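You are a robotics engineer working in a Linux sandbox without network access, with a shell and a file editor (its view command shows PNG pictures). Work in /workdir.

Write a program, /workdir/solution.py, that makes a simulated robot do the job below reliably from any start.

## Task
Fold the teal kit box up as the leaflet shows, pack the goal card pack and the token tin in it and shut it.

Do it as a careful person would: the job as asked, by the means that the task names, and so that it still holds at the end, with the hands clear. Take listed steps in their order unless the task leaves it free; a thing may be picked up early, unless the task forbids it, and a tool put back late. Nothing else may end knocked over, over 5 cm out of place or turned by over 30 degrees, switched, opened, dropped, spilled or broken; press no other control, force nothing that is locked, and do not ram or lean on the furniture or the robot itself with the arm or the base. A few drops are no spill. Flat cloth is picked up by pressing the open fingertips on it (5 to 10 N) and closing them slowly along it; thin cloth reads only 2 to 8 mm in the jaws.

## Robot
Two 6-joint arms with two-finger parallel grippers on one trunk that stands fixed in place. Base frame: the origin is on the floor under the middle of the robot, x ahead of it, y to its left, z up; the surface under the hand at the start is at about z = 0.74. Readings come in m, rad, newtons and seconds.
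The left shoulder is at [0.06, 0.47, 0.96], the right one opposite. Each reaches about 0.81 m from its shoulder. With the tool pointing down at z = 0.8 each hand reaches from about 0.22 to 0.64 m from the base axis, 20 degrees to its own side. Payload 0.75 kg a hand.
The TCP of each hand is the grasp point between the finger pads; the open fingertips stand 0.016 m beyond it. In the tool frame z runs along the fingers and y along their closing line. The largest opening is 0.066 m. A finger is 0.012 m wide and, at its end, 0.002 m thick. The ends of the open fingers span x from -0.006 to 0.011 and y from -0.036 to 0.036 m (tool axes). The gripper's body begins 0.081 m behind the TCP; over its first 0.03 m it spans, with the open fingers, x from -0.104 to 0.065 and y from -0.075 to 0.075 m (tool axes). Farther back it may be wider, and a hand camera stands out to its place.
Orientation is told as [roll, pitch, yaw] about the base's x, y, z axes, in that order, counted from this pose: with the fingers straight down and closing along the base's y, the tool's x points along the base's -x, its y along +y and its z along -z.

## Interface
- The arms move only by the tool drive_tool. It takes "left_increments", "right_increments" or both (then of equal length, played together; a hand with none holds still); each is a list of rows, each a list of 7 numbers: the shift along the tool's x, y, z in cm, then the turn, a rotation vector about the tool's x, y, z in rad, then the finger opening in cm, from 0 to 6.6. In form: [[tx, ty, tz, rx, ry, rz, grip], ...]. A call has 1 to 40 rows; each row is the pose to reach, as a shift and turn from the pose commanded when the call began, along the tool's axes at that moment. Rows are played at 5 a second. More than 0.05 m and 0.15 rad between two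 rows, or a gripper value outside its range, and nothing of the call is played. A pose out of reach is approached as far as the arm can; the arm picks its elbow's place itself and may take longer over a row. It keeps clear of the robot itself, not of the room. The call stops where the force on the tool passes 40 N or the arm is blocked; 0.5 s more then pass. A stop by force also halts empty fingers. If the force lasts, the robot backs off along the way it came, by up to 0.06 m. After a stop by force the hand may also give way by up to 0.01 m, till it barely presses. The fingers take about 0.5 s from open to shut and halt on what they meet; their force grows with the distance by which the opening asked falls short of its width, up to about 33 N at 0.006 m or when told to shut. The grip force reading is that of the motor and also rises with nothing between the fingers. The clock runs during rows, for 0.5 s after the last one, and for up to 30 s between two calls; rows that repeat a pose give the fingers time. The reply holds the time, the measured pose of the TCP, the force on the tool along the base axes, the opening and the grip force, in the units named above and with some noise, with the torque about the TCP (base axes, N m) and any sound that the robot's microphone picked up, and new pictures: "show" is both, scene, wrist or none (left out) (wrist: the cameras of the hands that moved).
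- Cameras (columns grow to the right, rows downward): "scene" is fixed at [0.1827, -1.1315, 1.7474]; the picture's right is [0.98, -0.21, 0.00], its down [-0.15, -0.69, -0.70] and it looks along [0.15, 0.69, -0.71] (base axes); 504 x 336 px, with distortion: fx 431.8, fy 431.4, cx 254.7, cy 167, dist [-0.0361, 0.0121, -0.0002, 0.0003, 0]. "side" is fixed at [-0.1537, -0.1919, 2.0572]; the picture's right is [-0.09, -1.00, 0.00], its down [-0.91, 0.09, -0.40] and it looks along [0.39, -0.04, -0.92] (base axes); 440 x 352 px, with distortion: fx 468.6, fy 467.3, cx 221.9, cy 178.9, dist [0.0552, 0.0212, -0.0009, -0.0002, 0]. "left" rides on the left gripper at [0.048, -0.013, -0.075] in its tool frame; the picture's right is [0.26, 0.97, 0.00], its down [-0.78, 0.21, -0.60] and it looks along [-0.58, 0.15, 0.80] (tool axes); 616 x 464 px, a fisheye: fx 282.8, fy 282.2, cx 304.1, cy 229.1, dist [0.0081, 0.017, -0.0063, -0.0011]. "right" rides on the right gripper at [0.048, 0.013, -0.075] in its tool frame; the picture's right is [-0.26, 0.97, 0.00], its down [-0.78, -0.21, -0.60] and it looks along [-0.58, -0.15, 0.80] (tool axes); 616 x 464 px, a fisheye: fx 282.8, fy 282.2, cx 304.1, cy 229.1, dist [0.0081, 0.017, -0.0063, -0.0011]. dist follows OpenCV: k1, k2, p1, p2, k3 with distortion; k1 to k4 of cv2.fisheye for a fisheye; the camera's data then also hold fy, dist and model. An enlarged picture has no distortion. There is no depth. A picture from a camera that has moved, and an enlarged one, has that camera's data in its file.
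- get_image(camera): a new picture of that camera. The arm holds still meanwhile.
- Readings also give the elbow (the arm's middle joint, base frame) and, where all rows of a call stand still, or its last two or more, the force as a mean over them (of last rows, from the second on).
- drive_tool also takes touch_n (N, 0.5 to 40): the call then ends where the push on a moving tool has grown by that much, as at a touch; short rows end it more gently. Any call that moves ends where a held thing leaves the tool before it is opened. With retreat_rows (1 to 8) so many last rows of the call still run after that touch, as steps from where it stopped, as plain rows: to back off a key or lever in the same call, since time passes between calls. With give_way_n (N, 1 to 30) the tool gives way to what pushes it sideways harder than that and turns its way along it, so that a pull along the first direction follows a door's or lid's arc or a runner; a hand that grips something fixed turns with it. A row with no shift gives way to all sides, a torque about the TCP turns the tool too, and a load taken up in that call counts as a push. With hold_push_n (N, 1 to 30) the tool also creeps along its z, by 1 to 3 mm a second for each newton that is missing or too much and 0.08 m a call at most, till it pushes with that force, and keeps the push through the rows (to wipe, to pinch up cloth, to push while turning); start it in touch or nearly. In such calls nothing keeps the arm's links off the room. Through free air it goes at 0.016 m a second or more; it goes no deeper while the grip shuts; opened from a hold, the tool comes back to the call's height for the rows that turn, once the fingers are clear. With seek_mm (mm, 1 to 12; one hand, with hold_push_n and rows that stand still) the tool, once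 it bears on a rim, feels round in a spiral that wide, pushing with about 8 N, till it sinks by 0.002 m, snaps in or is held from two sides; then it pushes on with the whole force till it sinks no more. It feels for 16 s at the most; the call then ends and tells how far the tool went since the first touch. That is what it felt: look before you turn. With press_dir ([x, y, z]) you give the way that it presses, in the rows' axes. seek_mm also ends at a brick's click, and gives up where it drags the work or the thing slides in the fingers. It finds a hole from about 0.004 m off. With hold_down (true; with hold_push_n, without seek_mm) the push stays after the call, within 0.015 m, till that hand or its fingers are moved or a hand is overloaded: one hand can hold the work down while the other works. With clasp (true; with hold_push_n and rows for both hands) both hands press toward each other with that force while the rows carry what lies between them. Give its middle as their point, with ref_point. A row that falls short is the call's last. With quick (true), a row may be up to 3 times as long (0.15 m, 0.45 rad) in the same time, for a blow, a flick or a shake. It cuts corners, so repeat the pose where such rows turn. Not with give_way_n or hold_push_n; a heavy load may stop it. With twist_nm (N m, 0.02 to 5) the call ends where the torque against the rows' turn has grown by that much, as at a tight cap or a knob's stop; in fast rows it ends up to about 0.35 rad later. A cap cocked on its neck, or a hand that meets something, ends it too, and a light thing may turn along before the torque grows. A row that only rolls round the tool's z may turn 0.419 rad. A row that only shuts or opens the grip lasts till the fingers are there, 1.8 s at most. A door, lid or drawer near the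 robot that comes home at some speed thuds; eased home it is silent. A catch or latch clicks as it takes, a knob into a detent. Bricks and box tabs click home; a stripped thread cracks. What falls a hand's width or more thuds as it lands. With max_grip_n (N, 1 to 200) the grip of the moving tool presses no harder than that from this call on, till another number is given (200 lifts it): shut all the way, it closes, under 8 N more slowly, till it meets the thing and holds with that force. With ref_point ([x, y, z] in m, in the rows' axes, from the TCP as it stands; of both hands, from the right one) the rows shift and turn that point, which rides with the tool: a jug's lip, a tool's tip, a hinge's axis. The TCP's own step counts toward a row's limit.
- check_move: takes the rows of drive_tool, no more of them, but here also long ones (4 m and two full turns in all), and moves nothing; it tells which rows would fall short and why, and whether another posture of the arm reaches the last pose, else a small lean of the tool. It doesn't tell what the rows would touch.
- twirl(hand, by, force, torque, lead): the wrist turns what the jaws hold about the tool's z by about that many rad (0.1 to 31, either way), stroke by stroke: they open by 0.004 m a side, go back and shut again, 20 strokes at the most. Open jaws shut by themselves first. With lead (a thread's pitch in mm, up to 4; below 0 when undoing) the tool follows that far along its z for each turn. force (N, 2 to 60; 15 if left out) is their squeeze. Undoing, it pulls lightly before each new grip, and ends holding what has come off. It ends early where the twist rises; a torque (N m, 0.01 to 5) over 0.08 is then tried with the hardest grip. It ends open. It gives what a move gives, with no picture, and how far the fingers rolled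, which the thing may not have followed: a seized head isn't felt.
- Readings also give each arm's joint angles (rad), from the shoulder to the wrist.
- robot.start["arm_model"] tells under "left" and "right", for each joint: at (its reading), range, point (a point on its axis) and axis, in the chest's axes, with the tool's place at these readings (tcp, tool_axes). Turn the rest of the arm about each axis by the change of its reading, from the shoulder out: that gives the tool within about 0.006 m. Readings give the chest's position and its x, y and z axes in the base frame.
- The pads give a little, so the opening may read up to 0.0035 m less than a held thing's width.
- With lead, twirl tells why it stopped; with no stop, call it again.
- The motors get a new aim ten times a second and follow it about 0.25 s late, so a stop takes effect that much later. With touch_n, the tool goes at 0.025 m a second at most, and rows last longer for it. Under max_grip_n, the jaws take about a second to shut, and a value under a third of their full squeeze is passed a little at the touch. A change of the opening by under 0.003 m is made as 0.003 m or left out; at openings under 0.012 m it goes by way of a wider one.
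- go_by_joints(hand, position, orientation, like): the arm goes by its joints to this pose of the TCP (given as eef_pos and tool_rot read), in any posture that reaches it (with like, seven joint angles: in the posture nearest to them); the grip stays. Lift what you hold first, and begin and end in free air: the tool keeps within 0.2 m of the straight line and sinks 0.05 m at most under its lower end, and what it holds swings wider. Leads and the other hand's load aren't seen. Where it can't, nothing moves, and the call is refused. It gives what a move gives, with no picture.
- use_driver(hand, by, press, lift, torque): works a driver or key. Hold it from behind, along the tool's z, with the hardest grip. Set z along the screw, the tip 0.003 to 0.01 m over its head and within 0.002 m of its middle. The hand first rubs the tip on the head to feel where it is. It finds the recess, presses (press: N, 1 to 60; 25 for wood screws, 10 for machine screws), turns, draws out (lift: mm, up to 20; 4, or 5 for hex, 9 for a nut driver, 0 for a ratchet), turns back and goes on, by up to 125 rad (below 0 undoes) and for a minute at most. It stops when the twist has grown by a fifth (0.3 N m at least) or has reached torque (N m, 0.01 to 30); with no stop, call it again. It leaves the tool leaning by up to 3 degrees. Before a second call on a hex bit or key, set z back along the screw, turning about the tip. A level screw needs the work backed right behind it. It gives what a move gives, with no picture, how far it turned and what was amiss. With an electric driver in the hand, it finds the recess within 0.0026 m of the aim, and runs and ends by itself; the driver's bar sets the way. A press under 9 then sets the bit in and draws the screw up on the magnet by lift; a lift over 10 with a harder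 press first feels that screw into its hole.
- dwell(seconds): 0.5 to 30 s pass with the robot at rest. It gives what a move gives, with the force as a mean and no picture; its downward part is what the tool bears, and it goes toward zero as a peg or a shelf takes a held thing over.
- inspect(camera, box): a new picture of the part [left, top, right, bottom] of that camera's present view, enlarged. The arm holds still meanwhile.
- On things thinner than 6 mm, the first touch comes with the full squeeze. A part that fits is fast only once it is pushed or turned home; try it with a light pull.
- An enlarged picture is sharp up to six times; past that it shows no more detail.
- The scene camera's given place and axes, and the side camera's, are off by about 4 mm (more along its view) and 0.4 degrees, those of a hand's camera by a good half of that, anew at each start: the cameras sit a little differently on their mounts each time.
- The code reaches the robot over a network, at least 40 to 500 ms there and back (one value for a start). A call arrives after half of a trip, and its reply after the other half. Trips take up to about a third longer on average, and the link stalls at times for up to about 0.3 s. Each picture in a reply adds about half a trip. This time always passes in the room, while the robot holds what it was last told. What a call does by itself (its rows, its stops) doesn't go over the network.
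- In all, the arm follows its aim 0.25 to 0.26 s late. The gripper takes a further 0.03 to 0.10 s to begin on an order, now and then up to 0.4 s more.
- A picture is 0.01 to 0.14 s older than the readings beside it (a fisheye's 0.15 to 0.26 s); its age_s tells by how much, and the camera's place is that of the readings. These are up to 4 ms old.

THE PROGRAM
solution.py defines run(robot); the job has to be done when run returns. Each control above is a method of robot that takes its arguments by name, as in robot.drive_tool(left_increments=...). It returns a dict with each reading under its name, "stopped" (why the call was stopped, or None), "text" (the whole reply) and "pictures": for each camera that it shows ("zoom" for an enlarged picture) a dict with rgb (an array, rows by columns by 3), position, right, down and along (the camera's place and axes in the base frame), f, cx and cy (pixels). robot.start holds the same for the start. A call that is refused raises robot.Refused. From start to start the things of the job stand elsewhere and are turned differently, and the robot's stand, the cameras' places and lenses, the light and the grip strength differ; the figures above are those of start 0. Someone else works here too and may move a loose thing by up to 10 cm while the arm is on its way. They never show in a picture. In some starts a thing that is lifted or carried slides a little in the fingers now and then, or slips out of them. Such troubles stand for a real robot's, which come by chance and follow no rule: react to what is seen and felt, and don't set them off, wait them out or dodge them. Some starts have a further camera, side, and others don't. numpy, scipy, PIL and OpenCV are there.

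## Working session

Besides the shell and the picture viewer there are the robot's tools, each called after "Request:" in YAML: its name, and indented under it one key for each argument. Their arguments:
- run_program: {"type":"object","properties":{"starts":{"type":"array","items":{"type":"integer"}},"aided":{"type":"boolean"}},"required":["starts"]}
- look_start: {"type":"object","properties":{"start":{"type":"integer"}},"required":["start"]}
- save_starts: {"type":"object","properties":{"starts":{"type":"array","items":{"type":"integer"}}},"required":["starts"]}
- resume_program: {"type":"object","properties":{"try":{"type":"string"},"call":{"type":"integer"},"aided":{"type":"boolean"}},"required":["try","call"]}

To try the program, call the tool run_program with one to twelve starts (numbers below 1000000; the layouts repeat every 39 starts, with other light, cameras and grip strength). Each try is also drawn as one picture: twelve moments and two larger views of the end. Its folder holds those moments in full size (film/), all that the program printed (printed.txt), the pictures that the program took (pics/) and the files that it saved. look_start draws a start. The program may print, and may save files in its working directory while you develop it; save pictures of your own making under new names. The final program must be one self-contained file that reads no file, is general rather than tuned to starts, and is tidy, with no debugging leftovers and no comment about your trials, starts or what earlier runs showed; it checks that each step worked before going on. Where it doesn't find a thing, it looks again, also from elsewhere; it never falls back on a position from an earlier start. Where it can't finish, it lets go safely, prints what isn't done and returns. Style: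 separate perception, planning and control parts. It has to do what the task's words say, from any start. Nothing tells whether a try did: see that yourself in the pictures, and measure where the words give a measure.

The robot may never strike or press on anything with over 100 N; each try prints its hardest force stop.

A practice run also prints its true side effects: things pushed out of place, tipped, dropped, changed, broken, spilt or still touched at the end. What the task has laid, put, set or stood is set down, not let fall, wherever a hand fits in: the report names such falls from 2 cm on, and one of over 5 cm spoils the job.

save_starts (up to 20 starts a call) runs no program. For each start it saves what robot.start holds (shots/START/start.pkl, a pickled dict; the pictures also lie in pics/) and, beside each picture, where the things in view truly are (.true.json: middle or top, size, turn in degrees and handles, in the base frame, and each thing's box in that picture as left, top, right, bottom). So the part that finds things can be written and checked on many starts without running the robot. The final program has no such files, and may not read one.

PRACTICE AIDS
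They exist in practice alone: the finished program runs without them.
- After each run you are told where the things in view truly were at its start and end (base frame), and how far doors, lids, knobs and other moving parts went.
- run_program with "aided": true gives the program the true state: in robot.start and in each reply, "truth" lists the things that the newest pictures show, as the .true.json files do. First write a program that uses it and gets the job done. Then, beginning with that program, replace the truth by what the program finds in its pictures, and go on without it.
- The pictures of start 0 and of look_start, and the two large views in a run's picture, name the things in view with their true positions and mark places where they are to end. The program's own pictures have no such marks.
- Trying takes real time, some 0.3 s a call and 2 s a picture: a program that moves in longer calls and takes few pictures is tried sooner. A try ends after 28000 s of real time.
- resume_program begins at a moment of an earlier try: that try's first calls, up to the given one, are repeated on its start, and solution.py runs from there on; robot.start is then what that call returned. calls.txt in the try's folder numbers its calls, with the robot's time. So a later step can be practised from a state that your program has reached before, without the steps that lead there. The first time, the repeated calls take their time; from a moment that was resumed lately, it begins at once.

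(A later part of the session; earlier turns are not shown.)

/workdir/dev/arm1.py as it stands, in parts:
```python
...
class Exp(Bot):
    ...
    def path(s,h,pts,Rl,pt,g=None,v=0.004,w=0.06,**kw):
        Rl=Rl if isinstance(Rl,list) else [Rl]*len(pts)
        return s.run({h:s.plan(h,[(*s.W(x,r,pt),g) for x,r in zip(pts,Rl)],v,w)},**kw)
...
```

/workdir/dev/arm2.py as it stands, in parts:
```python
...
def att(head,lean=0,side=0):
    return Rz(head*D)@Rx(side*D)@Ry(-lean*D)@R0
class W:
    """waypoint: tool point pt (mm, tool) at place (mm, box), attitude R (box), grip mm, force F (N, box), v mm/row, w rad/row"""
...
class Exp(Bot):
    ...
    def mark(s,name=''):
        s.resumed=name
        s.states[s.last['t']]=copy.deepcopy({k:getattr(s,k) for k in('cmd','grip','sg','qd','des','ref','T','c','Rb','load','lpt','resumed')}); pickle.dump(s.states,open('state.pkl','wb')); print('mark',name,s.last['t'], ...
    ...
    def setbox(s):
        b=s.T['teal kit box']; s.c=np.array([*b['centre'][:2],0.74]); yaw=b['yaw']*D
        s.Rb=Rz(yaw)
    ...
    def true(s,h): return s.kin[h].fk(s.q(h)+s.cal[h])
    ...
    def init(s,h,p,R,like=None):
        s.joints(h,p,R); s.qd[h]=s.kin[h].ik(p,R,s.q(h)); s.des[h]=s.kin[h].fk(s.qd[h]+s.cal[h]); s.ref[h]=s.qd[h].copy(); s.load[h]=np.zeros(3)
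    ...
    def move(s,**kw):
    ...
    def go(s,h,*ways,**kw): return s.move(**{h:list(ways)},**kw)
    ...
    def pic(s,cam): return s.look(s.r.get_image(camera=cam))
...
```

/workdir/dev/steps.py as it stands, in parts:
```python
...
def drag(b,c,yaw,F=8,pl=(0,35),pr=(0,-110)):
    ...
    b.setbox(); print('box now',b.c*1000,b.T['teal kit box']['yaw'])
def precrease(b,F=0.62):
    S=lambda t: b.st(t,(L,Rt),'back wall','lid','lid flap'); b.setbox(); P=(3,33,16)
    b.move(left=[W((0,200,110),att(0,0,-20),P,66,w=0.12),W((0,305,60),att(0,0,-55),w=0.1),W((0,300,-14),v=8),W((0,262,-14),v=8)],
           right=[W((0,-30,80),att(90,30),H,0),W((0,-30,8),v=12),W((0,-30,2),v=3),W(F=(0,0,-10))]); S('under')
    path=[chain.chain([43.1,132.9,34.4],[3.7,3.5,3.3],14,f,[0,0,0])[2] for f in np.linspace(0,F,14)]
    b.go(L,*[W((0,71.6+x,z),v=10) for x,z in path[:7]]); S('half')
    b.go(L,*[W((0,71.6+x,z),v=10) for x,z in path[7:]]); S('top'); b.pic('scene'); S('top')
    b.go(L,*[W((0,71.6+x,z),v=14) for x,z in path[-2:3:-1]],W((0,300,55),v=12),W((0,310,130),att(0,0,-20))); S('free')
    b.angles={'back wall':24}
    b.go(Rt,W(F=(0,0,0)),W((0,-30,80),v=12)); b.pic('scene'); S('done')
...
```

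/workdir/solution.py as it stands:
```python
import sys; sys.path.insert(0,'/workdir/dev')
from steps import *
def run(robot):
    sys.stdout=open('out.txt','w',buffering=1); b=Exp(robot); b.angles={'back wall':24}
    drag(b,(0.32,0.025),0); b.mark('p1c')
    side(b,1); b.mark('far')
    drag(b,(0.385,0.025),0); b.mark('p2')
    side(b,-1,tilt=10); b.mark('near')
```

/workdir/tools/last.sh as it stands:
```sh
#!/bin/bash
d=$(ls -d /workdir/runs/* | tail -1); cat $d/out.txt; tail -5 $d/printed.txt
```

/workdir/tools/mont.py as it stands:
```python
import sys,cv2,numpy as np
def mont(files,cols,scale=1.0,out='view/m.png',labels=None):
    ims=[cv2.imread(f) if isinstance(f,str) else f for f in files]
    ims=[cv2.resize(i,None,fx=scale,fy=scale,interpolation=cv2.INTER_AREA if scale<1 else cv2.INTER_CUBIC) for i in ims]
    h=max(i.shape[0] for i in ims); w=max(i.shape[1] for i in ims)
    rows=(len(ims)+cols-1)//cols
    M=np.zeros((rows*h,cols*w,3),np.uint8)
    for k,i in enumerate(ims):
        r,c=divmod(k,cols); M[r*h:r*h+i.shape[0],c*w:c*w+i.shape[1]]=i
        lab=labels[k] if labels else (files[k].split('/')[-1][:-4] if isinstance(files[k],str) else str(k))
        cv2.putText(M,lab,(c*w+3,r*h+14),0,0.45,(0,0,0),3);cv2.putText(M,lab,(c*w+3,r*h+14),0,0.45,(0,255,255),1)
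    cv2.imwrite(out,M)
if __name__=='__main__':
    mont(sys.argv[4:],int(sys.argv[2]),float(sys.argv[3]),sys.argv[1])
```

```bash
cd /workdir && cat dev/model.py && cat dev/chain.py && cat dev/arm0.py && cat dev/base.py && cat tools/dry.py
```

```text
from base import *
from scipy.spatial import cKDTree
HT=1.35
def _mir(P): return [(-u,v) for u,v in P[::-1]]
def _sym(P): return P+_mir(P)
# name: parent, hinge point (u,v), outward direction, outline (mm, flat, counter-clockwise)
PAN={'floor':(None,None,None,_sym([(84,-71.6),(84,71.6)])),
 'front wall':('floor',(0,-71.6),(0,-1),_sym([(84,-114.7),(84,-71.6)])),
 'wall top':('front wall',(0,-114.7),(0,-1),_sym([(81.5,-121.4),(81.5,-114.7)])),
 'inner wall':('wall top',(0,-121.4),(0,-1),_sym([(78.5,-162),(81.5,-121.4)])),
 'back wall':('floor',(0,71.6),(0,1),_sym([(84,71.6),(84,114.7)])),
 'lid':('back wall',(0,114.7),(0,1),_sym([(79.7,114.7),(79.7,247.6)])),
 'lid flap':('lid',(0,247.6),(0,1),_sym([(74.5,247.6),(63,282)]))}
for n,s in(('right',1),('left',-1)):
    f=(lambda P:P) if s>0 else _mir
    PAN[n+' side']=('floor',(84*s,0),(s,0),f([(84,-68.2),(127.2,-68.2),(127.2,68.2),(84,68.2)]))
    PAN[n+' front ear']=(n+' side',(0,-68.2),(0,-1),f([(86.8,-123.5),(115,-123.5),(125,-107),(125,-68.2),(86.8,-68.2)]))
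    PAN[n+' back ear']=(n+' side',(0,68.2),(0,1),f([(86.8,68.2),(125,68.2),(125,100),(115,117.5),(86.8,117.5)]))
    PAN[n+' lid wing']=('lid',(79.6*s,0),(s,0),f([(79.6,120.5),(88,123),(98,131),(108,144),(114.5,158),(114.5,227),(79.6,240.5)]))
def frames(ang):
    T={'floor':(np.eye(3),np.zeros(3))}
    for n,(par,hp,o,_) in PAN.items():
        if par:
            R,t=T[par]; Q=rv(np.array([o[1],-o[0],0.])*ang.get(n,0)*D); p=np.array([*hp,HT]); T[n]=(R@Q,t+R@(p-Q@p))
    return T
def _hull(A,B,n=3.):
    A,B=np.array(A,float),np.array(B,float); out=[]
    for t in np.linspace(0,1,int(np.linalg.norm(A.mean(0)-B.mean(0))/n)+2):
        P=A+(B-A)*t
        for i in range(4):
            a,b=P[i],P[(i+1)%4]; k=int(np.linalg.norm(a-b)/n)+1; out+=[a+(b-a)*j/k for j in range(k)]
    return np.array(out)
def _q(x0,x1,y0,y1,z): return [(x0,y0,z),(x1,y0,z),(x1,y1,z),(x0,y1,z)]
FING=np.vstack([_hull(_q(-3,9,0,2,16),_q(-26,30,6,25,-48)),_hull(_q(-26,30,6,25,-48),_q(-19,19,7,25,-74),5)])
BODY=np.vstack([_hull(_q(-15,21,-75,75,-74),_q(-15,21,-75,75,-98),6),_hull(_q(43,65,-24,24,-70),_q(20,65,-24,24,-92),6),_hull(_q(-40,13,-25,25,-86),_q(-40,13,-25,25,-133),8),_hull(_q(-110,-95,-25,25,-97),_q(-110,-40,-25,25,-137),8),_hull(_q(-33,33,-33,33,-133),_q(-33,33,-33,33,-220),10)])
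def hand(w): return {'f+':FING+[0,w/2,0],'f-':FING*[1,-1,1]-[0,w/2,0],'body':BODY}
def pdist(X,T,n):
    R,t=T[n]; Y=(X-t)@R; P=np.array(PAN[n][3],float); E=np.roll(P,-1,0)-P; N=np.c_[E[:,1],-E[:,0]]/np.linalg.norm(E,axis=1)[:,None]
    d=(Y[:,:2]@N.T-(P*N).sum(1)).max(1); z=np.abs(Y[:,2]-HT)-HT
    return np.where((d<0)&(z<0),np.maximum(d,z),np.hypot(np.maximum(d,0),np.maximum(z,0))).min()
def draw(ang,hands,view,size=420,scale=0.9,ctr=(0,40,50)):
    """orthographic sketch; view=(azimuth, elevation); hands: list of (p mm, R, w) in the box frame"""
    a,e=view[0]*D,view[1]*D; d=np.array([np.cos(a)*np.cos(e),np.sin(a)*np.cos(e),np.sin(e)]); r=np.array([-np.sin(a),np.cos(a),0]); up=np.cross(d,r)
    px=lambda X: np.round(np.c_[(X-ctr)@r,-(X-ctr)@up]*scale+size/2).astype(np.int32)
    im=np.full((size,size,3),255,np.uint8); T=frames(ang)
    for n,(R,t) in T.items():
        P=np.c_[PAN[n][3],np.full(len(PAN[n][3]),HT)]@R.T+t; cv2.polylines(im,[px(P)],True,(130,130,0),1,cv2.LINE_AA)
    for (p,R,w),c in zip(hands,((0,0,200),(200,0,0))):
        q=px(np.vstack(list(hand(w).values()))@R.T+p); ok=((q>=0)&(q<size)).all(1); im[q[ok,1],q[ok,0]]=c
    return im
"""quasi-static chain of elastic-plastic creases pushed by one frictionless point"""
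import numpy as np
D=np.pi/180
def ang_of(e,p0=0.):
    p=max(p0,(e-22.5)/0.481); return e+p,p
def chain(Ls,ks,r,F,p0,stop=None):
    th=np.zeros(len(Ls)); ps=np.array(p0,float); lens=list(Ls[:-1])+[r]
    for i in range(len(Ls)-1,-1,-1):
        rel=np.r_[0,np.cumsum(th[i+1:])]; M=F*sum(l*np.cos((rel[-1]-a)*D) for l,a in zip(lens[i:],rel))
        th[i],ps[i]=ang_of(M/ks[i],p0[i])
        if stop and th[i]>stop[i]: th[i]=stop[i]
    a=np.cumsum(th)*D; return th,ps,np.array([np.dot(lens,np.cos(a)),np.dot(lens,np.sin(a))])
if __name__=='__main__':
    np.set_printoptions(precision=1,suppress=True)
    for F in np.arange(.1,.8,.06): print('lid %.2f'%F,*chain([43.1,132.9,34.4],[3.7,3.5,3.3],14,F,[0,0,0]))
    for F in np.arange(.4,6,.4): print('front %.2f'%F,*chain([43.1,6.7,40.6],[3.7,3.6,3.6],28,F,[0,0,0],[90,180,180]))
from base import *
JI=[0,1,3,4,5,6]
class Kin:
    def __init__(s,m,chest):
        s.at=np.array(m['at'])[JI]; s.pt=np.array(m['point'])[JI]+chest; s.ax=np.array(m['axis'])[JI]
        s.ax/=np.linalg.norm(s.ax,axis=1,keepdims=True)
        s.rng=np.array(m['range'])[JI]; s.tcp=np.array(m['tcp'])+chest
        U,_,V=np.linalg.svd(np.array(m['tool_axes']).T); s.R=U@V
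    def fk(s,q,jac=False):
        R=np.eye(3); t=np.zeros(3); A=[];P=[]
        for i in range(6):
            a=s.ax[i]; A.append(R@a); P.append(R@s.pt[i]+t)
            K=np.array([[0,-a[2],a[1]],[a[2],0,-a[0]],[-a[1],a[0],0]]); d=q[i]-s.at[i]
            Q=np.eye(3)+np.sin(d)*K+(1-np.cos(d))*K@K
            t=t+R@(s.pt[i]-Q@s.pt[i]); R=R@Q
        p=R@s.tcp+t; Rt=R@s.R
        if not jac: return p,Rt
        A=np.array(A);P=np.array(P)
        return p,Rt,np.vstack([np.cross(A,p-P).T,A.T]),P
    def ik(s,p,R,q):
        q=np.array(q,float)
        for _ in range(40):
            a,B,J,_=s.fk(q,True); e=np.r_[p-a,logr(R@B.T)]
            if np.abs(e).max()<1e-6: break
            d=np.linalg.solve(J.T@J+1e-6*np.eye(6),J.T@e); q+=d*min(1,0.5/np.abs(d).max())
        return q
class Bot:
    def __init__(s,robot):
        s.r=robot; st=robot.start; s.log=[]
        s.kin={h:Kin(st['arm_model'][h],np.array([0,0,0.96])) for h in('left','right')}
        s.cmd={}; s.grip={h:0.066 for h in s.kin}; s.last=st
    def q(s,h): return np.array(s.last[h+'_joint angles'])[JI]
    def pose(s,h): return np.array(s.last[h+'_eef_pos']),rot_of(s.last[h+'_tool_rot'])
    def rec(s,r,tag):
        s.last=r; s.log.append(dict(tag=tag,cmd={h:(c[0].copy(),c[1].copy()) for h,c in s.cmd.items()},r={k:v for k,v in r.items() if k!='pictures'}))
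    def joints(s,h,p,R):
        r=s.r.go_by_joints(hand=h,position=list(map(float,p)),orientation=rpy_of(R).tolist()); s.cmd[h]=(np.array(p,float),R); s.rec(r,'j'); return r
    def rows(s,paths,**kw):
        a={}
        for h,path in paths.items():
            p0,Rc=s.cmd[h]
            a[h+'_increments']=[[*map(float,Rc.T@(p-p0)*100),*map(float,logr(Rc.T@R)),float(g*100)] for p,R,g in path]
        r=s.r.drive_tool(**a,**kw)
        for h,path in paths.items(): s.cmd[h]=(np.array(path[-1][0]),path[-1][1]); s.grip[h]=path[-1][2]
        s.rec(r,'d'); return r
    def line(s,h,p,R,g=None,v=0.02,w=0.08,n=None):
        p0,Rc=s.cmd[h]; d=logr(Rc.T@R); g=s.grip[h] if g is None else g
        n=n or int(max(1,np.ceil(max(np.linalg.norm(p-p0)/v,np.linalg.norm(d)/w))))
        return [(p0+(p-p0)*(i/n),Rc@rv(d*i/n),g) for i in range(1,n+1)]
    def save(s): pickle.dump((s.r.start['arm_model'],s.log),open('log.pkl','wb'))
import numpy as np, cv2, json, pickle
from scipy.spatial.transform import Rotation as Rot
R0=np.diag([-1.,1,-1])
def rot_of(rpy): return Rot.from_euler('xyz',rpy).as_matrix()@R0
def rpy_of(R): return Rot.from_matrix(R@R0).as_euler('xyz')
def rv(v): return Rot.from_rotvec(v).as_matrix()
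def logr(R): return Rot.from_matrix(R).as_rotvec()
def Rz(a): return rv([0,0,a])
def Rx(a): return rv([a,0,0])
def Ry(a): return rv([0,a,0])
D=np.pi/180
def load_pic(path):
    j=json.load(open(path[:-4]+'.json'))
    p={k:(np.array(v) if isinstance(v,list) else v) for k,v in j.items()}
    p['rgb']=cv2.imread(path)[...,::-1].copy(); return p
def camR(p): return np.array([p['right'],p['down'],p['along']]).T
def proj_cam(p,X):
    X=np.asarray(X,float); x,y,z=X[...,0],X[...,1],X[...,2]
    m=p.get('model'); fx=p['f']; fy=p.get('fy',fx)
    if m=='fisheye':
        r=np.hypot(x,y)+1e-12; t=np.arctan2(r,z); k=p['dist']; t2=t*t
        d=t*(1+t2*(k[0]+t2*(k[1]+t2*(k[2]+t2*k[3]))))/r
        a,b=x*d,y*d
    else:
        a,b=x/z,y/z
        if m=='radial':
            k=p['dist']; r2=a*a+b*b; g=1+r2*(k[0]+r2*(k[1]+r2*k[4]))
            a,b=a*g+2*k[2]*a*b+k[3]*(r2+2*a*a), b*g+k[2]*(r2+2*b*b)+2*k[3]*a*b
    return np.stack([fx*a+p['cx'],fy*b+p['cy']],-1)
def proj(p,X): return proj_cam(p,(np.asarray(X)-p['position'])@camR(p))
def ray_cam(p,uv):
    uv=np.asarray(uv,float); fx=p['f']; fy=p.get('fy',fx); m=p.get('model')
    a=(uv[...,0]-p['cx'])/fx; b=(uv[...,1]-p['cy'])/fy
    if m=='fisheye':
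        d=np.hypot(a,b)+1e-12; t=d.copy(); k=p['dist']
        for _ in range(8):
            t2=t*t; t=d/(1+t2*(k[0]+t2*(k[1]+t2*(k[2]+t2*k[3]))))
        return np.stack([a/d*np.sin(t),b/d*np.sin(t),np.cos(t)],-1)
    x,y=a.copy(),b.copy()
    if m=='radial':
        k=p['dist']
        for _ in range(8):
            r2=x*x+y*y; g=1+r2*(k[0]+r2*(k[1]+r2*k[4]))
            x,y=(a-2*k[2]*x*y-k[3]*(r2+2*x*x))/g,(b-k[2]*(r2+2*y*y)-2*k[3]*x*y)/g
    v=np.stack([x,y,np.ones_like(x)],-1); return v/np.linalg.norm(v,axis=-1,keepdims=True)
def ray(p,uv): return ray_cam(p,uv)@camR(p).T
def on_plane(p,uv,z):
    d=ray(p,uv); return p['position']+d*((z-p['position'][2])/d[...,2])[...,None]
import sys,os,runpy; sys.path.insert(0,'/workdir/dev')
from arm0 import *
n=int(sys.argv[1]); st=pickle.load(open('/workdir/shots/%d/start.pkl'%n,'rb'))
tr={}
for c in('scene','side','left','right'):
    for t in json.load(open('/workdir/shots/%d/pics/000_%s.true.json'%(n,c)))['things']: tr[t['name']]=t
for k in('left side','right side','left back ear','right back ear','left front ear','right front ear','front wall','wall top','inner wall','back wall','lid','lid flap','left lid wing','right lid wing'): tr.setdefault('teal kit box '+k,dict(name='teal kit box '+k,now=0.))
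st['truth']=list(tr.values())
class Fake:
    class Refused(Exception): pass
    def __init__(s):
        s.start=st; s.kin={h:Kin(st['arm_model'][h],np.array([0,0,.96])) for h in('left','right')}; s.t=st['t']; s.n=0
        s.q={h:np.array(st[h+'_joint angles'])[JI] for h in s.kin}; s.w={h:.066 for h in s.kin}
    def rep(s,pics={}):
        s.n+=1; r=dict(t=s.t,stopped=None,text='',pictures=pics,truth=st['truth'])
        for h in s.kin:
            p,R=s.kin[h].fk(s.q[h]); q=np.zeros(7); q[JI]=s.q[h]
            r.update({h+'_eef_pos':p.tolist(),h+'_tool_rot':rpy_of(R).tolist(),h+'_joint angles':q.tolist(),h+'_width':max(s.w[h],float(os.environ.get('W',0.06))),h+'_finger_force':0,h+'_force':[0,0,0]})
        return r
    def go_by_joints(s,hand,position,orientation,like=None):
        s.q[hand]=s.kin[hand].ik(np.array(position),rot_of(orientation),s.q[hand] if like is None else np.array(like)[JI]); s.t+=2; return s.rep()
    def drive_tool(s,**k):
        for h in s.kin:
            rows=k.get(h+'_increments')
            if not rows: continue
            assert len(rows)<=40; p0,R0_=s.kin[h].fk(s.q[h]); pp,RR=p0,R0_
            for r in rows:
                p=p0+R0_@np.array(r[:3])/100; R=R0_@rv(r[3:6]); assert np.linalg.norm(p-pp)<=.05 and np.linalg.norm(logr(RR.T@R))<=.15,('step',h,np.linalg.norm(p-pp),np.linalg.norm(logr(RR.T@R))); pp,RR=p,R
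                s.q[h]=s.kin[h].ik(p,R,s.q[h]); s.w[h]=r[6]/100; assert 0<=r[6]<=6.6001
            T=len(rows)/5+.5
        s.t+=T; return s.rep()
    def dwell(s,seconds): s.t+=seconds; return s.rep()
    def get_image(s,camera): return s.rep({camera:st['pictures'][camera]})
    def inspect(s,camera,box): return s.rep({'zoom':st['pictures'][camera]})
if len(sys.argv)>2:
    S=pickle.load(open('/workdir/dev/state.pkl','rb')); t=[k for k in S if S[k]['resumed']==sys.argv[2]][-1]; st['t']=t; st['truth']=[dict(v) for v in S[t]['T'].values()]+[v for k,v in tr.items() if k.replace('teal kit box ','') not in S[t]['T']]
    K={h:Kin(st['arm_model'][h],np.array([0,0,.96])) for h in('left','right')}
    for h in K: q=np.zeros(7); q[JI]=K[h].ik(*S[t]['cmd'][h],S[t]['qd'][h]); st[h+'_joint angles']=q.tolist()
os.makedirs('/tmp/dry',exist_ok=True); os.chdir('/tmp/dry'); f=Fake(); out=sys.stdout
runpy.run_path('/workdir/solution.py')['run'](f); print('dry ok',f.n,'calls',round(f.t),'s',file=out)
```

Request:
resume_program:
  try: "024_start0"
  call: 17
  aided: true

```text
start 0: the program ran to its end; ended at 119 s after 30 calls; force stops 0; side effects: none; picture: runs/025_start0/film.png
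truly, at the start (base frame, m): teal kit box middle [0.326, -0.105, 0.741], turned -3.0 degrees; goal card pack middle [0.554, -0.119, 0.749], turned -78.0 degrees; teal kit box inside top [0.326, -0.103, 0.743], turned -3.0 degrees; token tin middle [0.527, 0.025, 0.749], turned -111.0 degrees; teal kit box inner wall middle [0.319, -0.247, 0.741], turned to 0.0 degrees (shut 90.0, open 0.0); teal kit box wall top middle [0.32, -0.223, 0.741], turned to -0.0 degrees (shut 90.0, open 0.0); teal kit box front wall middle [0.321, -0.198, 0.741], turned to -0.0 degrees (shut 90.0, open 0.0); teal kit box right front ear middle [0.426, -0.206, 0.741], turned to -0.0 degrees (shut 90.0, open 0.0); teal kit box lid middle [0.336, 0.076, 0.741], turned to 0.0 degrees (shut 90.0, open 0.0); teal kit box back wall middle [0.331, -0.012, 0.741], turned to -0.0 degrees (shut 90.0, open 0.0); teal kit box left front ear middle [0.216, -0.194, 0.741], turned to -0.0 degrees (shut 90.0, open 0.0); teal kit box right lid wing middle [0.432, 0.074, 0.741], turned to 0.0 degrees (shut 90.0, open 0.0); box leaflet middle [0.529, -0.475, 0.873], turned -90.0 degrees; teal kit box right back ear middle [0.436, -0.018, 0.741], turned to 0.0 degrees (shut 90.0, open 0.0); teal kit box lid flap middle [0.34, 0.159, 0.741], turned to 0.0 degrees (shut 90.0, open 0.0); teal kit box left lid wing middle [0.241, 0.084, 0.741], turned to 0.0 degrees (shut 90.0, open 0.0)
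truly, at the end (base frame, m): teal kit box middle [0.411, 0.032, 0.76], turned 6.0 degrees; goal card pack middle [0.554, -0.119, 0.749], turned -78.0 degrees; teal kit box inside top [0.411, 0.034, 0.761], turned 6.0 degrees; token tin middle [0.539, 0.025, 0.749], turned -115.0 degrees; teal kit box left side middle [0.306, 0.021, 0.759], turned to 0.9 degrees (shut 90.0, open 0.0); teal kit box back wall middle [0.402, 0.123, 0.743], turned to 15.7 degrees (shut 90.0, open 0.0); teal kit box left front ear middle [0.316, -0.07, 0.785], turned to 4.8 degrees (shut 90.0, open 0.0); teal kit box right back ear middle [0.506, 0.133, 0.743], turned to 11.9 degrees (shut 90.0, open 0.0); teal kit box right side middle [0.516, 0.043, 0.761], turned to 1.7 degrees (shut 90.0, open 0.0); teal kit box lid middle [0.392, 0.21, 0.745], turned to -0.0 degrees (shut 90.0, open 0.0); teal kit box left back ear middle [0.297, 0.111, 0.742], turned to 13.3 degrees (shut 90.0, open 0.0); teal kit box front wall middle [0.42, -0.058, 0.783], turned to -0.1 degrees (shut 90.0, open 0.0); teal kit box right lid wing middle [0.487, 0.223, 0.746], turned to 0.0 degrees (shut 90.0, open 0.0); teal kit box wall top middle [0.423, -0.082, 0.789], turned to 0.2 degrees (shut 90.0, open 0.0); teal kit box inner wall middle [0.425, -0.106, 0.795], turned to -0.0 degrees (shut 90.0, open 0.0); teal kit box left lid wing middle [0.297, 0.203, 0.744], turned to 0.1 degrees (shut 90.0, open 0.0)
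truly, parts that move: teal kit box inner wall turns from 90 (shut) to 0 (open) degrees: 0 at the start, 0 to 0 on the way, -0 at the end; teal kit box wall top turns from 90 (shut) to 0 (open) degrees: -0 at the start, -0 to 0.2 on the way, 0.2 at the end; teal kit box front wall turns from 90 (shut) to 0 (open) degrees: -0 at the start, -0.1 to -0 on the way, -0.1 at the end; teal kit box right front ear turns from 90 (shut) to 0 (open) degrees: -0 at the start, -0.8 to 1.3 on the way, 1.1 at the end; teal kit box lid turns from 90 (shut) to 0 (open) degrees: 0 at the start, -1.1 to 12.9 on the way, -0 at the end; teal kit box back wall turns from 90 (shut) to 0 (open) degrees: -0 at the start, -0 to 63.2 on the way, 15.7 at the end; teal kit box left front ear turns from 90 (shut) to 0 (open) degrees: -0 at the start, -0 to 4.9 on the way, 4.8 at the end; teal kit box right lid wing turns from 90 (shut) to 0 (open) degrees: 0 at the start, 0 to 0 on the way, 0 at the end
```

```bash
cd /workdir && tools/last.sh | cut -c1-170
```

```text
resume 48.4 48.5
box now [329.  27. 740.] 1.0
mark p1c 57.8 wall 9
down l [-42.1 101.6   1.2] e[-2.1  1.6 -0.8] F[ -1   2 -18] r [140.1 -10.5   2.6] e[2.1 1.5 0.6] F[10  9 -2] rs=0.0 bw=8.6 box 1 0 12 y1 t9
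down l [-42.1 101.6   1.2] e[-2.1  1.6 -0.8] F[ -1   2 -18] r [140.1 -10.5   2.6] e[2.1 1.5 0.6] F[10  9 -2] rs=0.0 bw=8.6 box 1 0 12 y1 t9
push l [-41.8 101.5   1.2] e[-1.8  1.5 -0.8] F[  2   1 -22] r [125.9 -12.7   2.9] e[ 0.9 -0.7  0.9] F[-14  -6   6] rs=0.1 bw=9.6 box 0 0 13 y1 t10
30 l [-43.2 100.6   1.2] e[-3.2  0.6 -0.8] F[  3   3 -19] r [122.1 -14.7  17.3] e[ 0.8 -2.7  1.2] F[-17  -9   6] rs=4.3 bw=18.3 box -3 1 24 y-1 t18
45 l [-43.2 100.6   1.2] e[-3.2  0.6 -0.8] F[  3   3 -20] r [119.6 -16.2  22.1] e[ 5.2 -4.2  0.9] F[-18  -7   6] rs=5.4 bw=21.7 box -6 1 28 y-2 t22
90 l [-46.   98.8   1.2] e[-6.  -1.2 -0.8] F[  4   4 -20] r [104.8 -29.2  29.9] e[ 20.8 -17.2  -0.1] F[-18  -5   6] rs=7.6 bw=27.7 box -18 -1 35 y-8 t28
115 l [-45.1  97.9   1.7] e[-5.1 -2.1 -0.3] F[  3   2 -20] r [102.2 -33.1  30.1] e[ 31.7 -21.1  -0.8] F[-23  -9   9] rs=7.6 bw=27.6 box -19 -2 35 y-8 t28
135 l [-45.8  97.4   1.7] e[-5.8 -2.6 -0.3] F[  2   3 -21] r [101.1 -37.1  25.9] e[ 39.8 -25.1   1. ] F[-25  -8   7] rs=5.3 bw=25.1 box -20 -4 32 y-9 t25
152 l [-45.9  97.9   1.3] e[-5.9 -2.1 -0.7] F[  2   4 -22] r [100.1 -40.6  19.3] e[ 44.3 -28.6   1.7] F[-16  -2  -4] rs=2.7 bw=21.6 box -21 -6 28 y-9 t22
free l [-45.2  99.    1.4] e[-5.2 -1.  -0.6] F[  1   3 -19] r [ 99.8 -11.2  84.3] e[-0.2  0.8 -0.7] F[-2 -2  4] rs=1.0 bw=23.8 box -19 -3 30 y-8 t24
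done l [-39.7  99.6  83.9] e[ 0.3 -0.4  1.9] F[0 0 6] r [100.5 -10.9  86.3] e[0.5 1.1 1.3] F[-1 -2  5] rs=1.0 bw=20.1 box -18 -9 2 y-7 t0
mark far 83.4 wall 42
box now [385.  25. 740.] -3.0
mark p2 93.0 wall 54
down l [ 40.2 101.4   1.6] e[ 0.2  1.4 -0.4] F[  1   3 -19] r [-138.5  -12.7    0.7] e[-0.5 -0.7 -1.3] F[ 0  1 -3] ls=1.1 bw=6.5 box 0 0 10 y-4 t6
down l [ 40.2 101.4   1.6] e[ 0.2  1.4 -0.4] F[  1   3 -19] r [-138.5  -12.7    0.7] e[-0.5 -0.7 -1.3] F[ 0  1 -3] ls=1.1 bw=6.5 box 0 0 10 y-4 t6
push l [ 40.2 101.4   1.8] e[ 0.2  1.4 -0.2] F[ -6   3 -19] r [-124.5  -10.8    1.7] e[ 0.5  1.2 -0.3] F[ 7  4 -2] ls=0.1 bw=7.4 box 0 1 11 y-4 t7
30 l [ 40.5 101.1   1.9] e[ 0.5  1.1 -0.1] F[ -6   4 -19] r [-122.1  -11.6   15. ] e[-0.9  0.4 -1.2] F[6 0 6] ls=0.7 bw=17.2 box 1 2 23 y-3 t17
45 l [ 41.2 101.8   1.9] e[ 1.2  1.8 -0.1] F[ -6   3 -19] r [-121.   -11.3   19. ] e[-6.6  0.7 -2.3] F[9 2 6] ls=1.9 bw=19.7 box 3 3 26 y-2 t20
90 l [ 44.2 106.6   1.6] e[ 4.2  6.6 -0.4] F[ -5   0 -21] r [-114.    -8.3   23.2] e[-30.    3.7  -6.8] F[18 15 -4] ls=4.8 bw=22.4 box 9 8 29 y-1 t22
115 l [ 48.1 111.6   1.6] e[ 8.1 11.6 -0.4] F[ -6   0 -20] r [-106.9   -7.8   22.1] e[-36.4   4.2  -8.8] F[21 16 -5] ls=4.8 bw=21.8 box 15 12 28 y1 t22
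135 l [ 50.7 114.8   1.4] e[10.7 14.8 -0.6] F[ -3  -4 -21] r [-101.6   -9.1   13.4] e[-40.3   2.9 -11.5] F[19 17 -6] ls=4.3 bw=16.5 box 20 13 22 y2 t17
152 l [ 53.1 117.6   1.5] e[13.1 17.6 -0.5] F[ -6  -2 -21] r [-97.5  -7.7   7.5] e[-41.8   4.3 -10.1] F[20 20 -8] ls=4.1 bw=11.9 box 24 14 16 y3 t12
free l [ 53.4 116.7   1.5] e[13.4 16.7 -0.5] F[ -5  -1 -20] r [-98.8 -10.4  86.6] e[1.2 1.6 1.6] F[-1 -1  5] ls=0.9 bw=15.3 box 29 12 20 y6 t15
done l [41.9 99.9 81.5] e[ 1.9 -0.1 -0.5] F[0 0 5] r [-99.6  -9.7  86.9] e[0.4 2.3 1.9] F[-1 -3  4] ls=0.9 bw=15.7 box 26 8 20 y6 t14
mark near 118.7 wall 89
```

View /workdir/runs/025_start0/film.png

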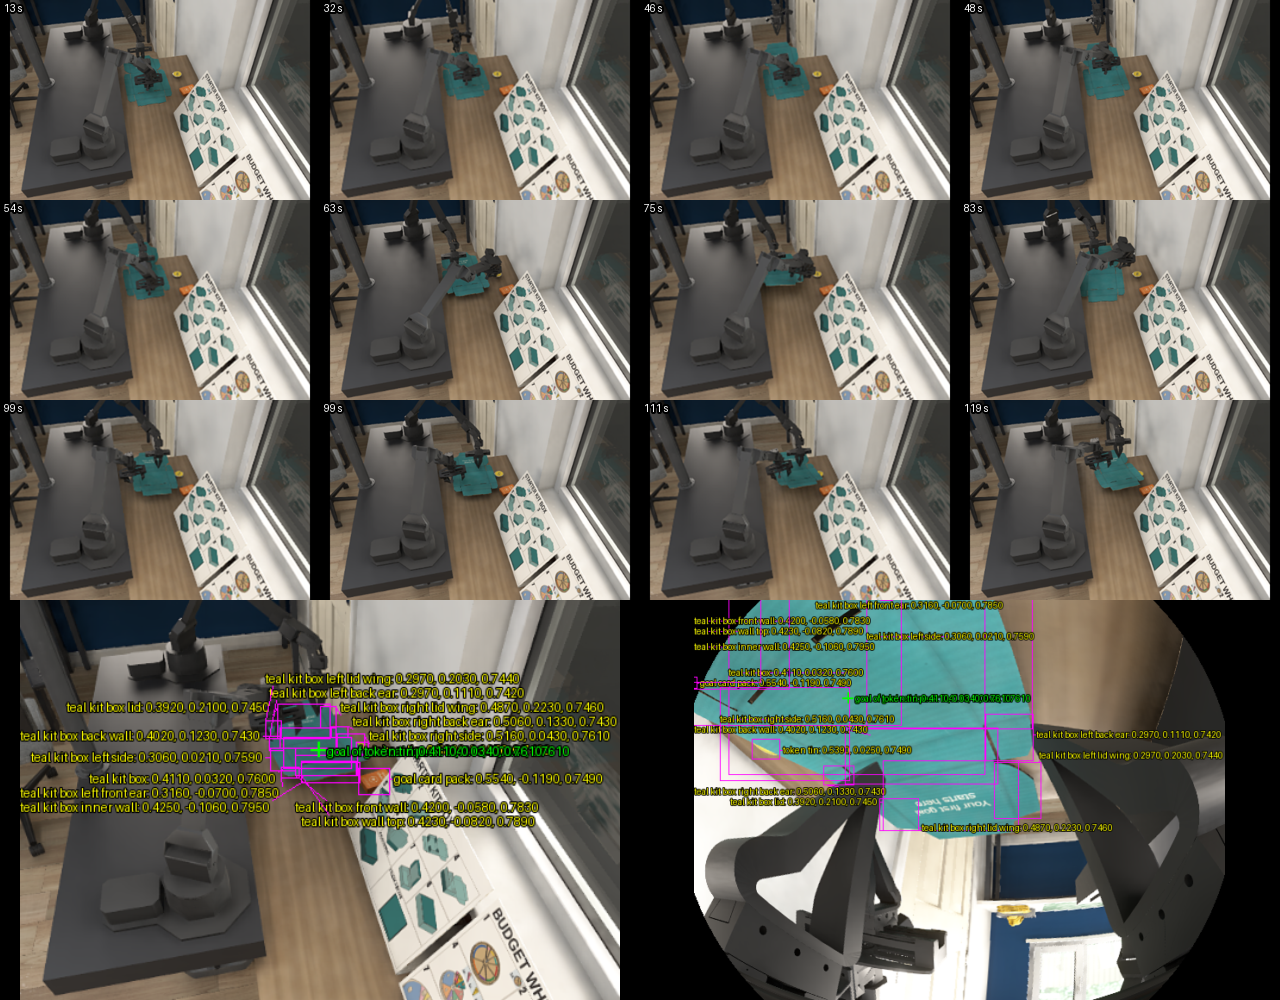

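```bash
cd /workdir && cat tools/top.py && python3 - <<'E'
import json,numpy as np,pickle
for n in range(20):
    tr={}
    for c in('scene','side','left','right'):
        for t in json.load(open('shots/%d/pics/000_%s.true.json'%(n,c)))['things']: tr[t['name']]=t
    f=lambda k:(np.round(np.array(tr[k]['centre'][:2])*1000).astype(int).tolist(),tr[k].get('yaw')) if k in tr else None
    l=tr.get('box leaflet',{})
    print(n,f('teal kit box'),f('goal card pack'),f('token tin'),f('box leaflet'),l.get('size'),l.get('tilt'),l.get('centre',[0,0,0])[2])
st=pickle.load(open('shots/0/start.pkl','rb')); print(st['arm_model']['right'])
E
ls view | head -80
```

```text
import sys; sys.path.insert(0,'/workdir/dev'); sys.path.insert(0,'/workdir/tools')
from flatfit import *
from mont import mont
S=0.004
def truth(n):
    tr={}
    for c in('scene','side','left','right'):
        try:
            for t in json.load(open('/workdir/shots/%d/pics/000_%s.true.json'%(n,c)))['things']: tr[t['name']]=t
        except FileNotFoundError: pass
    return tr
def top(n):
    xs=np.arange(0.85,0.0,-S); ys=np.arange(0.65,-0.65,-S); X,Y=np.meshgrid(xs,ys,indexing='ij'); P=np.stack([X,Y,np.full_like(X,.74)],-1)
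    p=load_pic('/workdir/shots/%d/pics/000_side.png'%n); uv=proj(p,P).astype(np.float32)
    im=cv2.remap(p['rgb'][...,::-1].copy(),uv[...,0],uv[...,1],cv2.INTER_LINEAR)
    px=lambda Q: np.round(np.c_[(0.65-Q[:,1])/S,(0.85-Q[:,0])/S]).astype(np.int32)
    for k,t in truth(n).items():
        if k=='teal kit box': Q=OUT@Rz(t['yaw']*D)[:2,:2].T+t['centre'][:2]; col=(255,255,0)
        elif k.startswith('teal') or 'size' not in t or 'centre' not in t: continue
        else: Q=(np.array([[1,1],[1,-1],[-1,-1],[-1,1]])*np.array(t['size'][:2])/2)@Rz(t['yaw']*D)[:2,:2].T+t['centre'][:2]; col=(0,0,255)
        cv2.polylines(im,[px(Q)],True,col,1)
    for q in((0.17,0),(0.36,0),(0.36,.3),(.36,-.3),(.6,0)): cv2.drawMarker(im,tuple(map(int,px(np.array([q]))[0])),(0,255,0),0,5)
    return im
if __name__=='__main__':
    ns=list(map(int,sys.argv[1:])); mont([top(n) for n in ns],4,1.0,'view/m.png',[str(n) for n in ns])
0 ([326, -105], -3.0) ([554, -119], -78.0) ([527, 25], -111.0) ([529, -475], -90.0) [0.42, 0.193, 0.265] 0 0.873
1 ([288, -27], -25.0) ([555, -123], -167.0) ([516, 104], 133.0) None None None 0
2 ([320, 34], -37.0) ([571, -126], -87.0) ([547, -4], -156.0) None None None 0
3 ([329, 3], -13.0) ([513, -21], -144.0) ([527, 134], -116.0) None None None 0
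4 ([291, 11], 30.0) ([482, -78], 2.0) ([456, 125], -113.0) None None None 0
5 ([251, 18], -11.0) ([485, -62], -56.0) ([443, 92], -137.0) None None None 0
6 ([328, -173], 25.0) ([624, -110], -146.0) ([584, 71], -53.0) None None None 0
7 ([387, -99], 33.0) ([629, -67], -169.0) ([546, 45], 108.0) ([582, -512], -89.0) [0.42, 0.193, 0.265] 0 0.873
8 ([263, -8], 6.0) ([476, -55], 15.0) ([463, 113], 23.0) None None None 0
9 ([279, 116], 17.0) ([518, 20], -123.0) ([437, 200], -169.0) None None None 0
10 ([309, 82], 16.0) ([504, -24], -100.0) ([524, 87], 121.0) None None None 0
11 ([345, -57], 25.0) ([598, -99], -1.0) ([567, 51], -147.0) None None None 0
12 ([435, 3], 23.0) ([624, 149], -155.0) ([620, -99], -45.0) None None None 0
13 ([318, -37], -9.0) ([572, 99], 31.0) ([529, -65], 79.0) ([525, -456], -90.0) [0.42, 0.193, 0.265] 0 0.873
14 ([290, -21], -39.0) ([545, 61], -17.0) ([529, 213], 48.0) None None None 0
15 ([303, -32], 12.0) ([526, -70], 84.0) ([477, 193], 107.0) None None None 0
16 ([263, -2], 32.0) ([485, 20], -40.0) ([480, 189], 50.0) ([477, -369], -92.0) [0.42, 0.193, 0.265] 0 0.873
17 ([353, -72], -14.0) ([563, -149], -30.0) ([609, -46], -105.0) None None None 0
18 ([330, -159], 16.0) ([601, -222], -164.0) ([567, -105], 20.0) None None None 0
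19 ([282, 93], 2.0) ([522, 83], 146.0) ([578, 197], -95.0) None None None 0
{'at': [0.5709, 0.00628, 0.0, 1.82317, -0.00035, 1.32558, 0.56653], 'range': [[-3.05433, 3.05433], [-1.81514, 1.22173], [0.0, 0.0], [0.03491, 3.10669], [-3.05433, 3.05433], [-1.8326, 2.19911], [-3.05433, 3.05433]], 'point': [[0.06, -0.47, -0.0481], [0.06, -0.47, 0.0], [0.06, -0.47, 0.0], [0.1117, -0.4368, 0.2996], [0.2744, -0.3323, 0.2485], [0.3557, -0.2801, 0.2229], [0.3546, -0.2808, 0.1182]], 'axis': [[0.0, 0.0, 1.0], [-0.5404, 0.8414, 0.0], [0.0, 0.0, 0.0], [-0.5404, 0.8414, 0.0], [0.8134, 0.5224, -0.2558], [-0.5405, 0.8414, -0.0003], [-0.0111, -0.0075, -0.9999]], 'slides': [False, False, False, False, False, False, False], 'tcp': [0.3536, -0.2816, 0.0232], 'tool_axes': [[-0.9999, -0.0036, 0.0103], [-0.0037, 1.0, -0.0074], [-0.0103, -0.0075, -0.9999]]}
m.png
m2.png
```

```bash
cd /workdir && python3 tools/top.py 0 4 5 6 9 12 13 16 && cat dev/flatfit.py
```

```text
from base import *
from scipy.ndimage import map_coordinates
HALF=[(0,-162.0),(28,-162.0),(30,-164.7),(61,-164.7),(63,-162.0),(78.5,-162.0),(81.5,-121.4),(81.5,-114.7),(84,-114.7),(84,-72),(86.8,-69),(86.8,-123.5),(115,-123.5),(125,-107),(125,-69),(127.2,-68.2),(127.2,68.2),(125,69),(125,100),(115,117.5),(86.8,117.5),(86.8,69),(84,72),(84,114.7),(79.8,114.7),(79.8,120.5),(88,123),(98,131),(108,144),(114.5,158),(114.5,227),(79.8,240.5),(79.8,247.5),(74.5,247.5),(63,282),(0,282)]
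OUT=np.array(HALF+[(-u,v) for u,v in HALF[-2:0:-1]])/1000
def samples(P,step=0.004):
    pts=[];nr=[];idx=[]
    for i in range(len(P)):
        a,b=P[i],P[(i+1)%len(P)]; L=np.linalg.norm(b-a)
        if L<0.008: continue
        m=(a+b)/2
        if 0.083<abs(m[0])<0.088 and 0.07<abs(m[1])<0.12: continue
        n=max(1,int(L/step))
        for t in (np.arange(n)+.5)/n:
            pts.append(a+(b-a)*t); d=(b-a)/L; nr.append([d[1],-d[0]]); idx.append(i)
    return np.array(pts),np.array(nr),np.array(idx)
def teal(rgb):
    f=cv2.GaussianBlur(rgb.astype(np.float32),(0,0),0.7); 
    return (0.5*(f[...,1]+f[...,2])-f[...,0])/(f.mean(-1)+12)
def fit(pic,c,yaw,show=None,ranges=(40,20,10,5,3,3)):
    pts,nr,idx=samples(OUT); Rb=Rz(yaw)
    X=np.c_[pts,np.zeros(len(pts))]@Rb.T+[c[0],c[1],0.7427]; N=np.c_[nr,np.zeros(len(pts))]@Rb.T
    T=teal(pic['rgb']); H,W=T.shape; f=pic['rgb'].astype(np.float32)
    Lin=cv2.GaussianBlur(0.5*(f[...,1]+f[...,2])-f[...,0],(0,0),0.7)
    Rc=camR(pic); pc=pic['position'].copy()
    for rg in ranges:
        pr=lambda Y,x=np.zeros(6): proj_cam(pic,(Y-pc-x[:3])@(rv(x[3:])@Rc))
        uv=pr(X); t=pr(X+np.cross([0,0,1],N)*1e-3)-uv; n=np.c_[t[:,1],-t[:,0]]; n/=np.linalg.norm(n,axis=1,keepdims=True)
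        n*=np.sign(((pr(X+N*1e-3)-uv)*n).sum(1))[:,None]
        s=np.arange(-rg-4,rg+4.01,0.5); Q=uv[:,None]+s[None,:,None]*n[:,None]
        smp=lambda I: map_coordinates(I,[Q[...,1],Q[...,0]],order=1,cval=np.nan)
        v=smp(T); l=smp(Lin)
        g=(l[:,7:-9]-l[:,9:-7]); ok=(v[:,:-16]>0.25)&(v[:,16:]<-0.12)
        g=np.where(ok,g,0); k=g.argmax(1); good=g.max(1)>3; k=np.clip(k,1,g.shape[1]-2); I=np.arange(len(k))
        den=g[I,k-1]-2*g[I,k]+g[I,k+1]; off=np.where(den<-1e-6,0.5*(g[I,k-1]-g[I,k+1])/np.minimum(den,-1e-6),0)
        d=s[8:-8][k]+0.5*np.clip(off,-1,1); tgt=uv+d[:,None]*n
        x=np.zeros(6)
        for it in range(6):
            res=lambda x: ((pr(X[good],x)-tgt[good])*n[good]).sum(1)
            r=res(x); J=np.stack([(res(x+e*1e-5)-r)/1e-5 for e in np.eye(6)],1)
            w=1/(1+(r/max(0.7,rg/4))**2); P=np.diag([1/0.03**2]*3+[1/0.1**2]*3)*max(1,rg/3)**2
            Hs=J.T@(J*w[:,None])+P; x-=np.linalg.solve(Hs,J.T@(w*r)+P@x)
        pc=pc+x[:3]; Rc=rv(x[3:])@Rc
    if show is not None:
        im=pic['rgb'][...,::-1].copy(); 
        for a,o in zip(proj_cam(pic,(X-pc)@Rc),good): cv2.circle(im,tuple(int(round(z)) for z in a),1,(0,255,0) if o else (0,0,255),-1)
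        show.append(im)
    pxmm=np.abs(((pr(X+N*1e-3)-pr(X))*n).sum(1))
    return pc,Rc,int(good.sum()),float(np.median(np.abs(r))),np.sqrt(np.diag(np.linalg.inv(Hs))),(idx[good],-r/pxmm[good])
```

View /workdir/view/m.png

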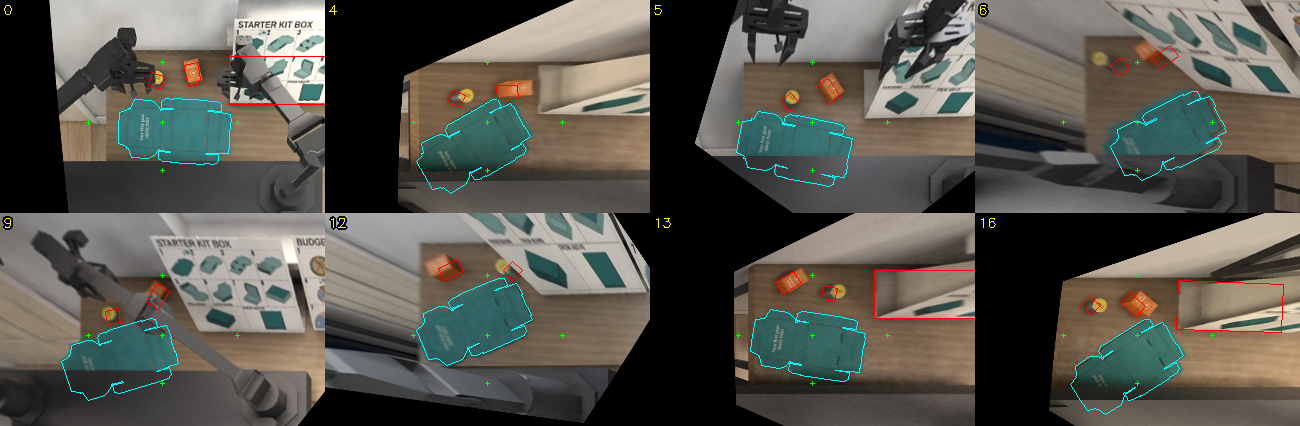

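```bash
cd /workdir && cp dev/steps.py dev/steps_old.py && python3 - <<'E'
s=open('dev/steps.py').read()
s=s[:s.index('def precrease')]
s+='''def el(th): return th if th<22.5 else 22.5+0.325*(th-22.5)
def precrease(b,top=72):
    S=lambda t: b.st(t,(L,Rt),'back wall','lid','lid flap'); b.setbox(); P=(3,33,16); u=30; hold=np.array([-55,98,2.])
    arc=lambda t:(u,114.7+147*np.cos(t*D),147*np.sin(t*D)-3)
    b.move(left=[W((u,200,110),att(0,0,-20),P,66,w=0.12),W((u,305,60),att(0,0,-55),w=0.1),W((u,300,-14),v=8),W((u,262,-14),v=8)],
           right=[W(hold+[0,-60,80],att(90,42),H,0,w=0.12),W(hold+[0,0,30]),W(hold+[0,0,8],v=12),W(hold,v=3),W(F=(0,0,-14))]); S('under')
    b.go(L,*[W(arc(t),v=10) for t in np.linspace(0,top,13)]); S('top'); b.pic('scene'); S('top')
    b.go(L,*[W(arc(t),v=14) for t in np.linspace(top,25,7)],W((u,305,70),v=12),W((u,305,150),att(0,0,-20))); S('free')
    b.angles={'lid':33}
    b.go(Rt,W(F=(0,0,0)),W(hold+[0,0,30],v=12),W((0,-60,100),att(0,0,30),g=66,w=0.12)); b.pic('scene'); S('done')
def rock(b,u=0):
    arc=lambda t:(u,114.7+40*np.cos(t*D),2+40*np.sin(t*D))
    return [W((u,140,110),att(-90,5),UP,0,w=0.12),W(arc(50),v=15),*[W(arc(t),v=5) for t in(35,20,8,0)],W(F=(0,0,-4))],[W(F=(0,0,0)),*[W(arc(t),v=5) for t in(10,25,45)],W((u,140,70),v=15)]
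def side(b,s,top=156,r=30):
    name='right side' if s>0 else 'left side'; S=lambda t: b.st(t,(L,Rt),name,name[:-4]+'front ear','lid'); b.setbox()
    P=(3,-33,16); A=att(0,0,55); hold=np.array([-s*30,10,2.]); V=-57
    def arc(th,r=r):
        n=np.array([np.sin(th*D),-np.cos(th*D)]); c=np.array([84,1.35])+r*np.array([np.cos(th*D),np.sin(th*D)])+1.35*n
        c+=[10,-7*np.clip((100-th)/20,0,1)+1]
        return np.array([s*c[0],V,max(c[1],2.5)])
    F=lambda th: 2.8*el(th)/r*np.array([-s*np.sin(th*D),0,np.cos(th*D)])
    down,up=rock(b); u0=s*(84+r+10)
    if s>0: pre=[W((165,V-10,110),A,P,66,w=0.12)]; ins=[W((165,V,25),v=15),W((160,V,5),v=8),W((u0,V,3),v=8)]
    else: pre=[W((u0,-175,100),A,P,66,w=0.12)]; ins=[W((u0,-172,35),v=15),W((u0,-118,33),v=12),W((u0,V,3),v=8)]
    b.move(left=down,right=pre); b.pic('right'); S('rocked')
    b.go(Rt,*ins); b.pic('right'); S('in')
    b.go(L,*up,W(hold+[0,0,60],att(-90,20),(9,0,16),66)); S('rest')
    b.go(L,W(hold+[0,0,28],v=12),W(hold,v=4),W(F=(0,0,-20))); b.pic('right'); S('held')
    for ths in((30,45,60),(75,90),(105,120,135),(145,top)):
        b.move(left=[W(F=(-F(t)[0]*.5,0,-20)) for t in ths],right=[W(arc(t),F=F(t),v=3) for t in ths]); S('%d'%ths[-1])
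    b.pic('right'); b.pic('left'); S('top')
    b.move(left=[W(F=(0,0,-20))],right=[W(arc(135),F=F(135)*.6,v=4),W(arc(110),F=F(110)*.3,v=4),W(arc(85),F=(0,0,0),v=4),W((s*125,V,35),v=6),W((s*125,V,90))]); S('free'); b.angles[name]=90
    b.go(L,W(F=(0,0,0)),W(hold+[0,0,80],v=12)); b.pic('left'); S('done')
'''
open('dev/steps.py','w').write(s)
E
cat > solution.py <<'E'
import sys; sys.path.insert(0,'/workdir/dev')
from steps import *
def run(robot):
    sys.stdout=open('out.txt','w',buffering=1); b=Exp(robot)
    b.init(L,np.array([.33,.15,.92]),att(-60,20)); b.init(Rt,np.array([.33,-.25,.92]),att(60,20))
    drag(b,(0.33,0.02),-8); b.mark('p0')
    precrease(b); b.mark('pre')
    side(b,1); b.mark('far')
    drag(b,(0.38,0.02),0); b.mark('p2')
    side(b,-1); b.mark('near')
E
python3 tools/dry.py 0; grep CLEAR /tmp/dry/out.txt; grep -n "init" runs/024_start0/*.py 2>/dev/null | head; ls runs/024_start0
```

```text
dry ok 48 calls 112 s
   CLEAR 15.1 {'l-table': 3} 
   CLEAR 22.8 {'l-table': 9} 
   CLEAR 38.5 {'l-lid': 8, 'l-lid flap': 7} 
   CLEAR 48.5 {'l-lid': 8, 'l-lid flap': 7} 
   CLEAR 80.6 {'l-lid': 8, 'l-lid flap': 7} 
   CLEAR 90.0 {'l-lid': 8, 'l-lid flap': 7} 
calls.txt
film
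film.png
out.txt
pics
printed.txt
solution.py
state.pkl
```

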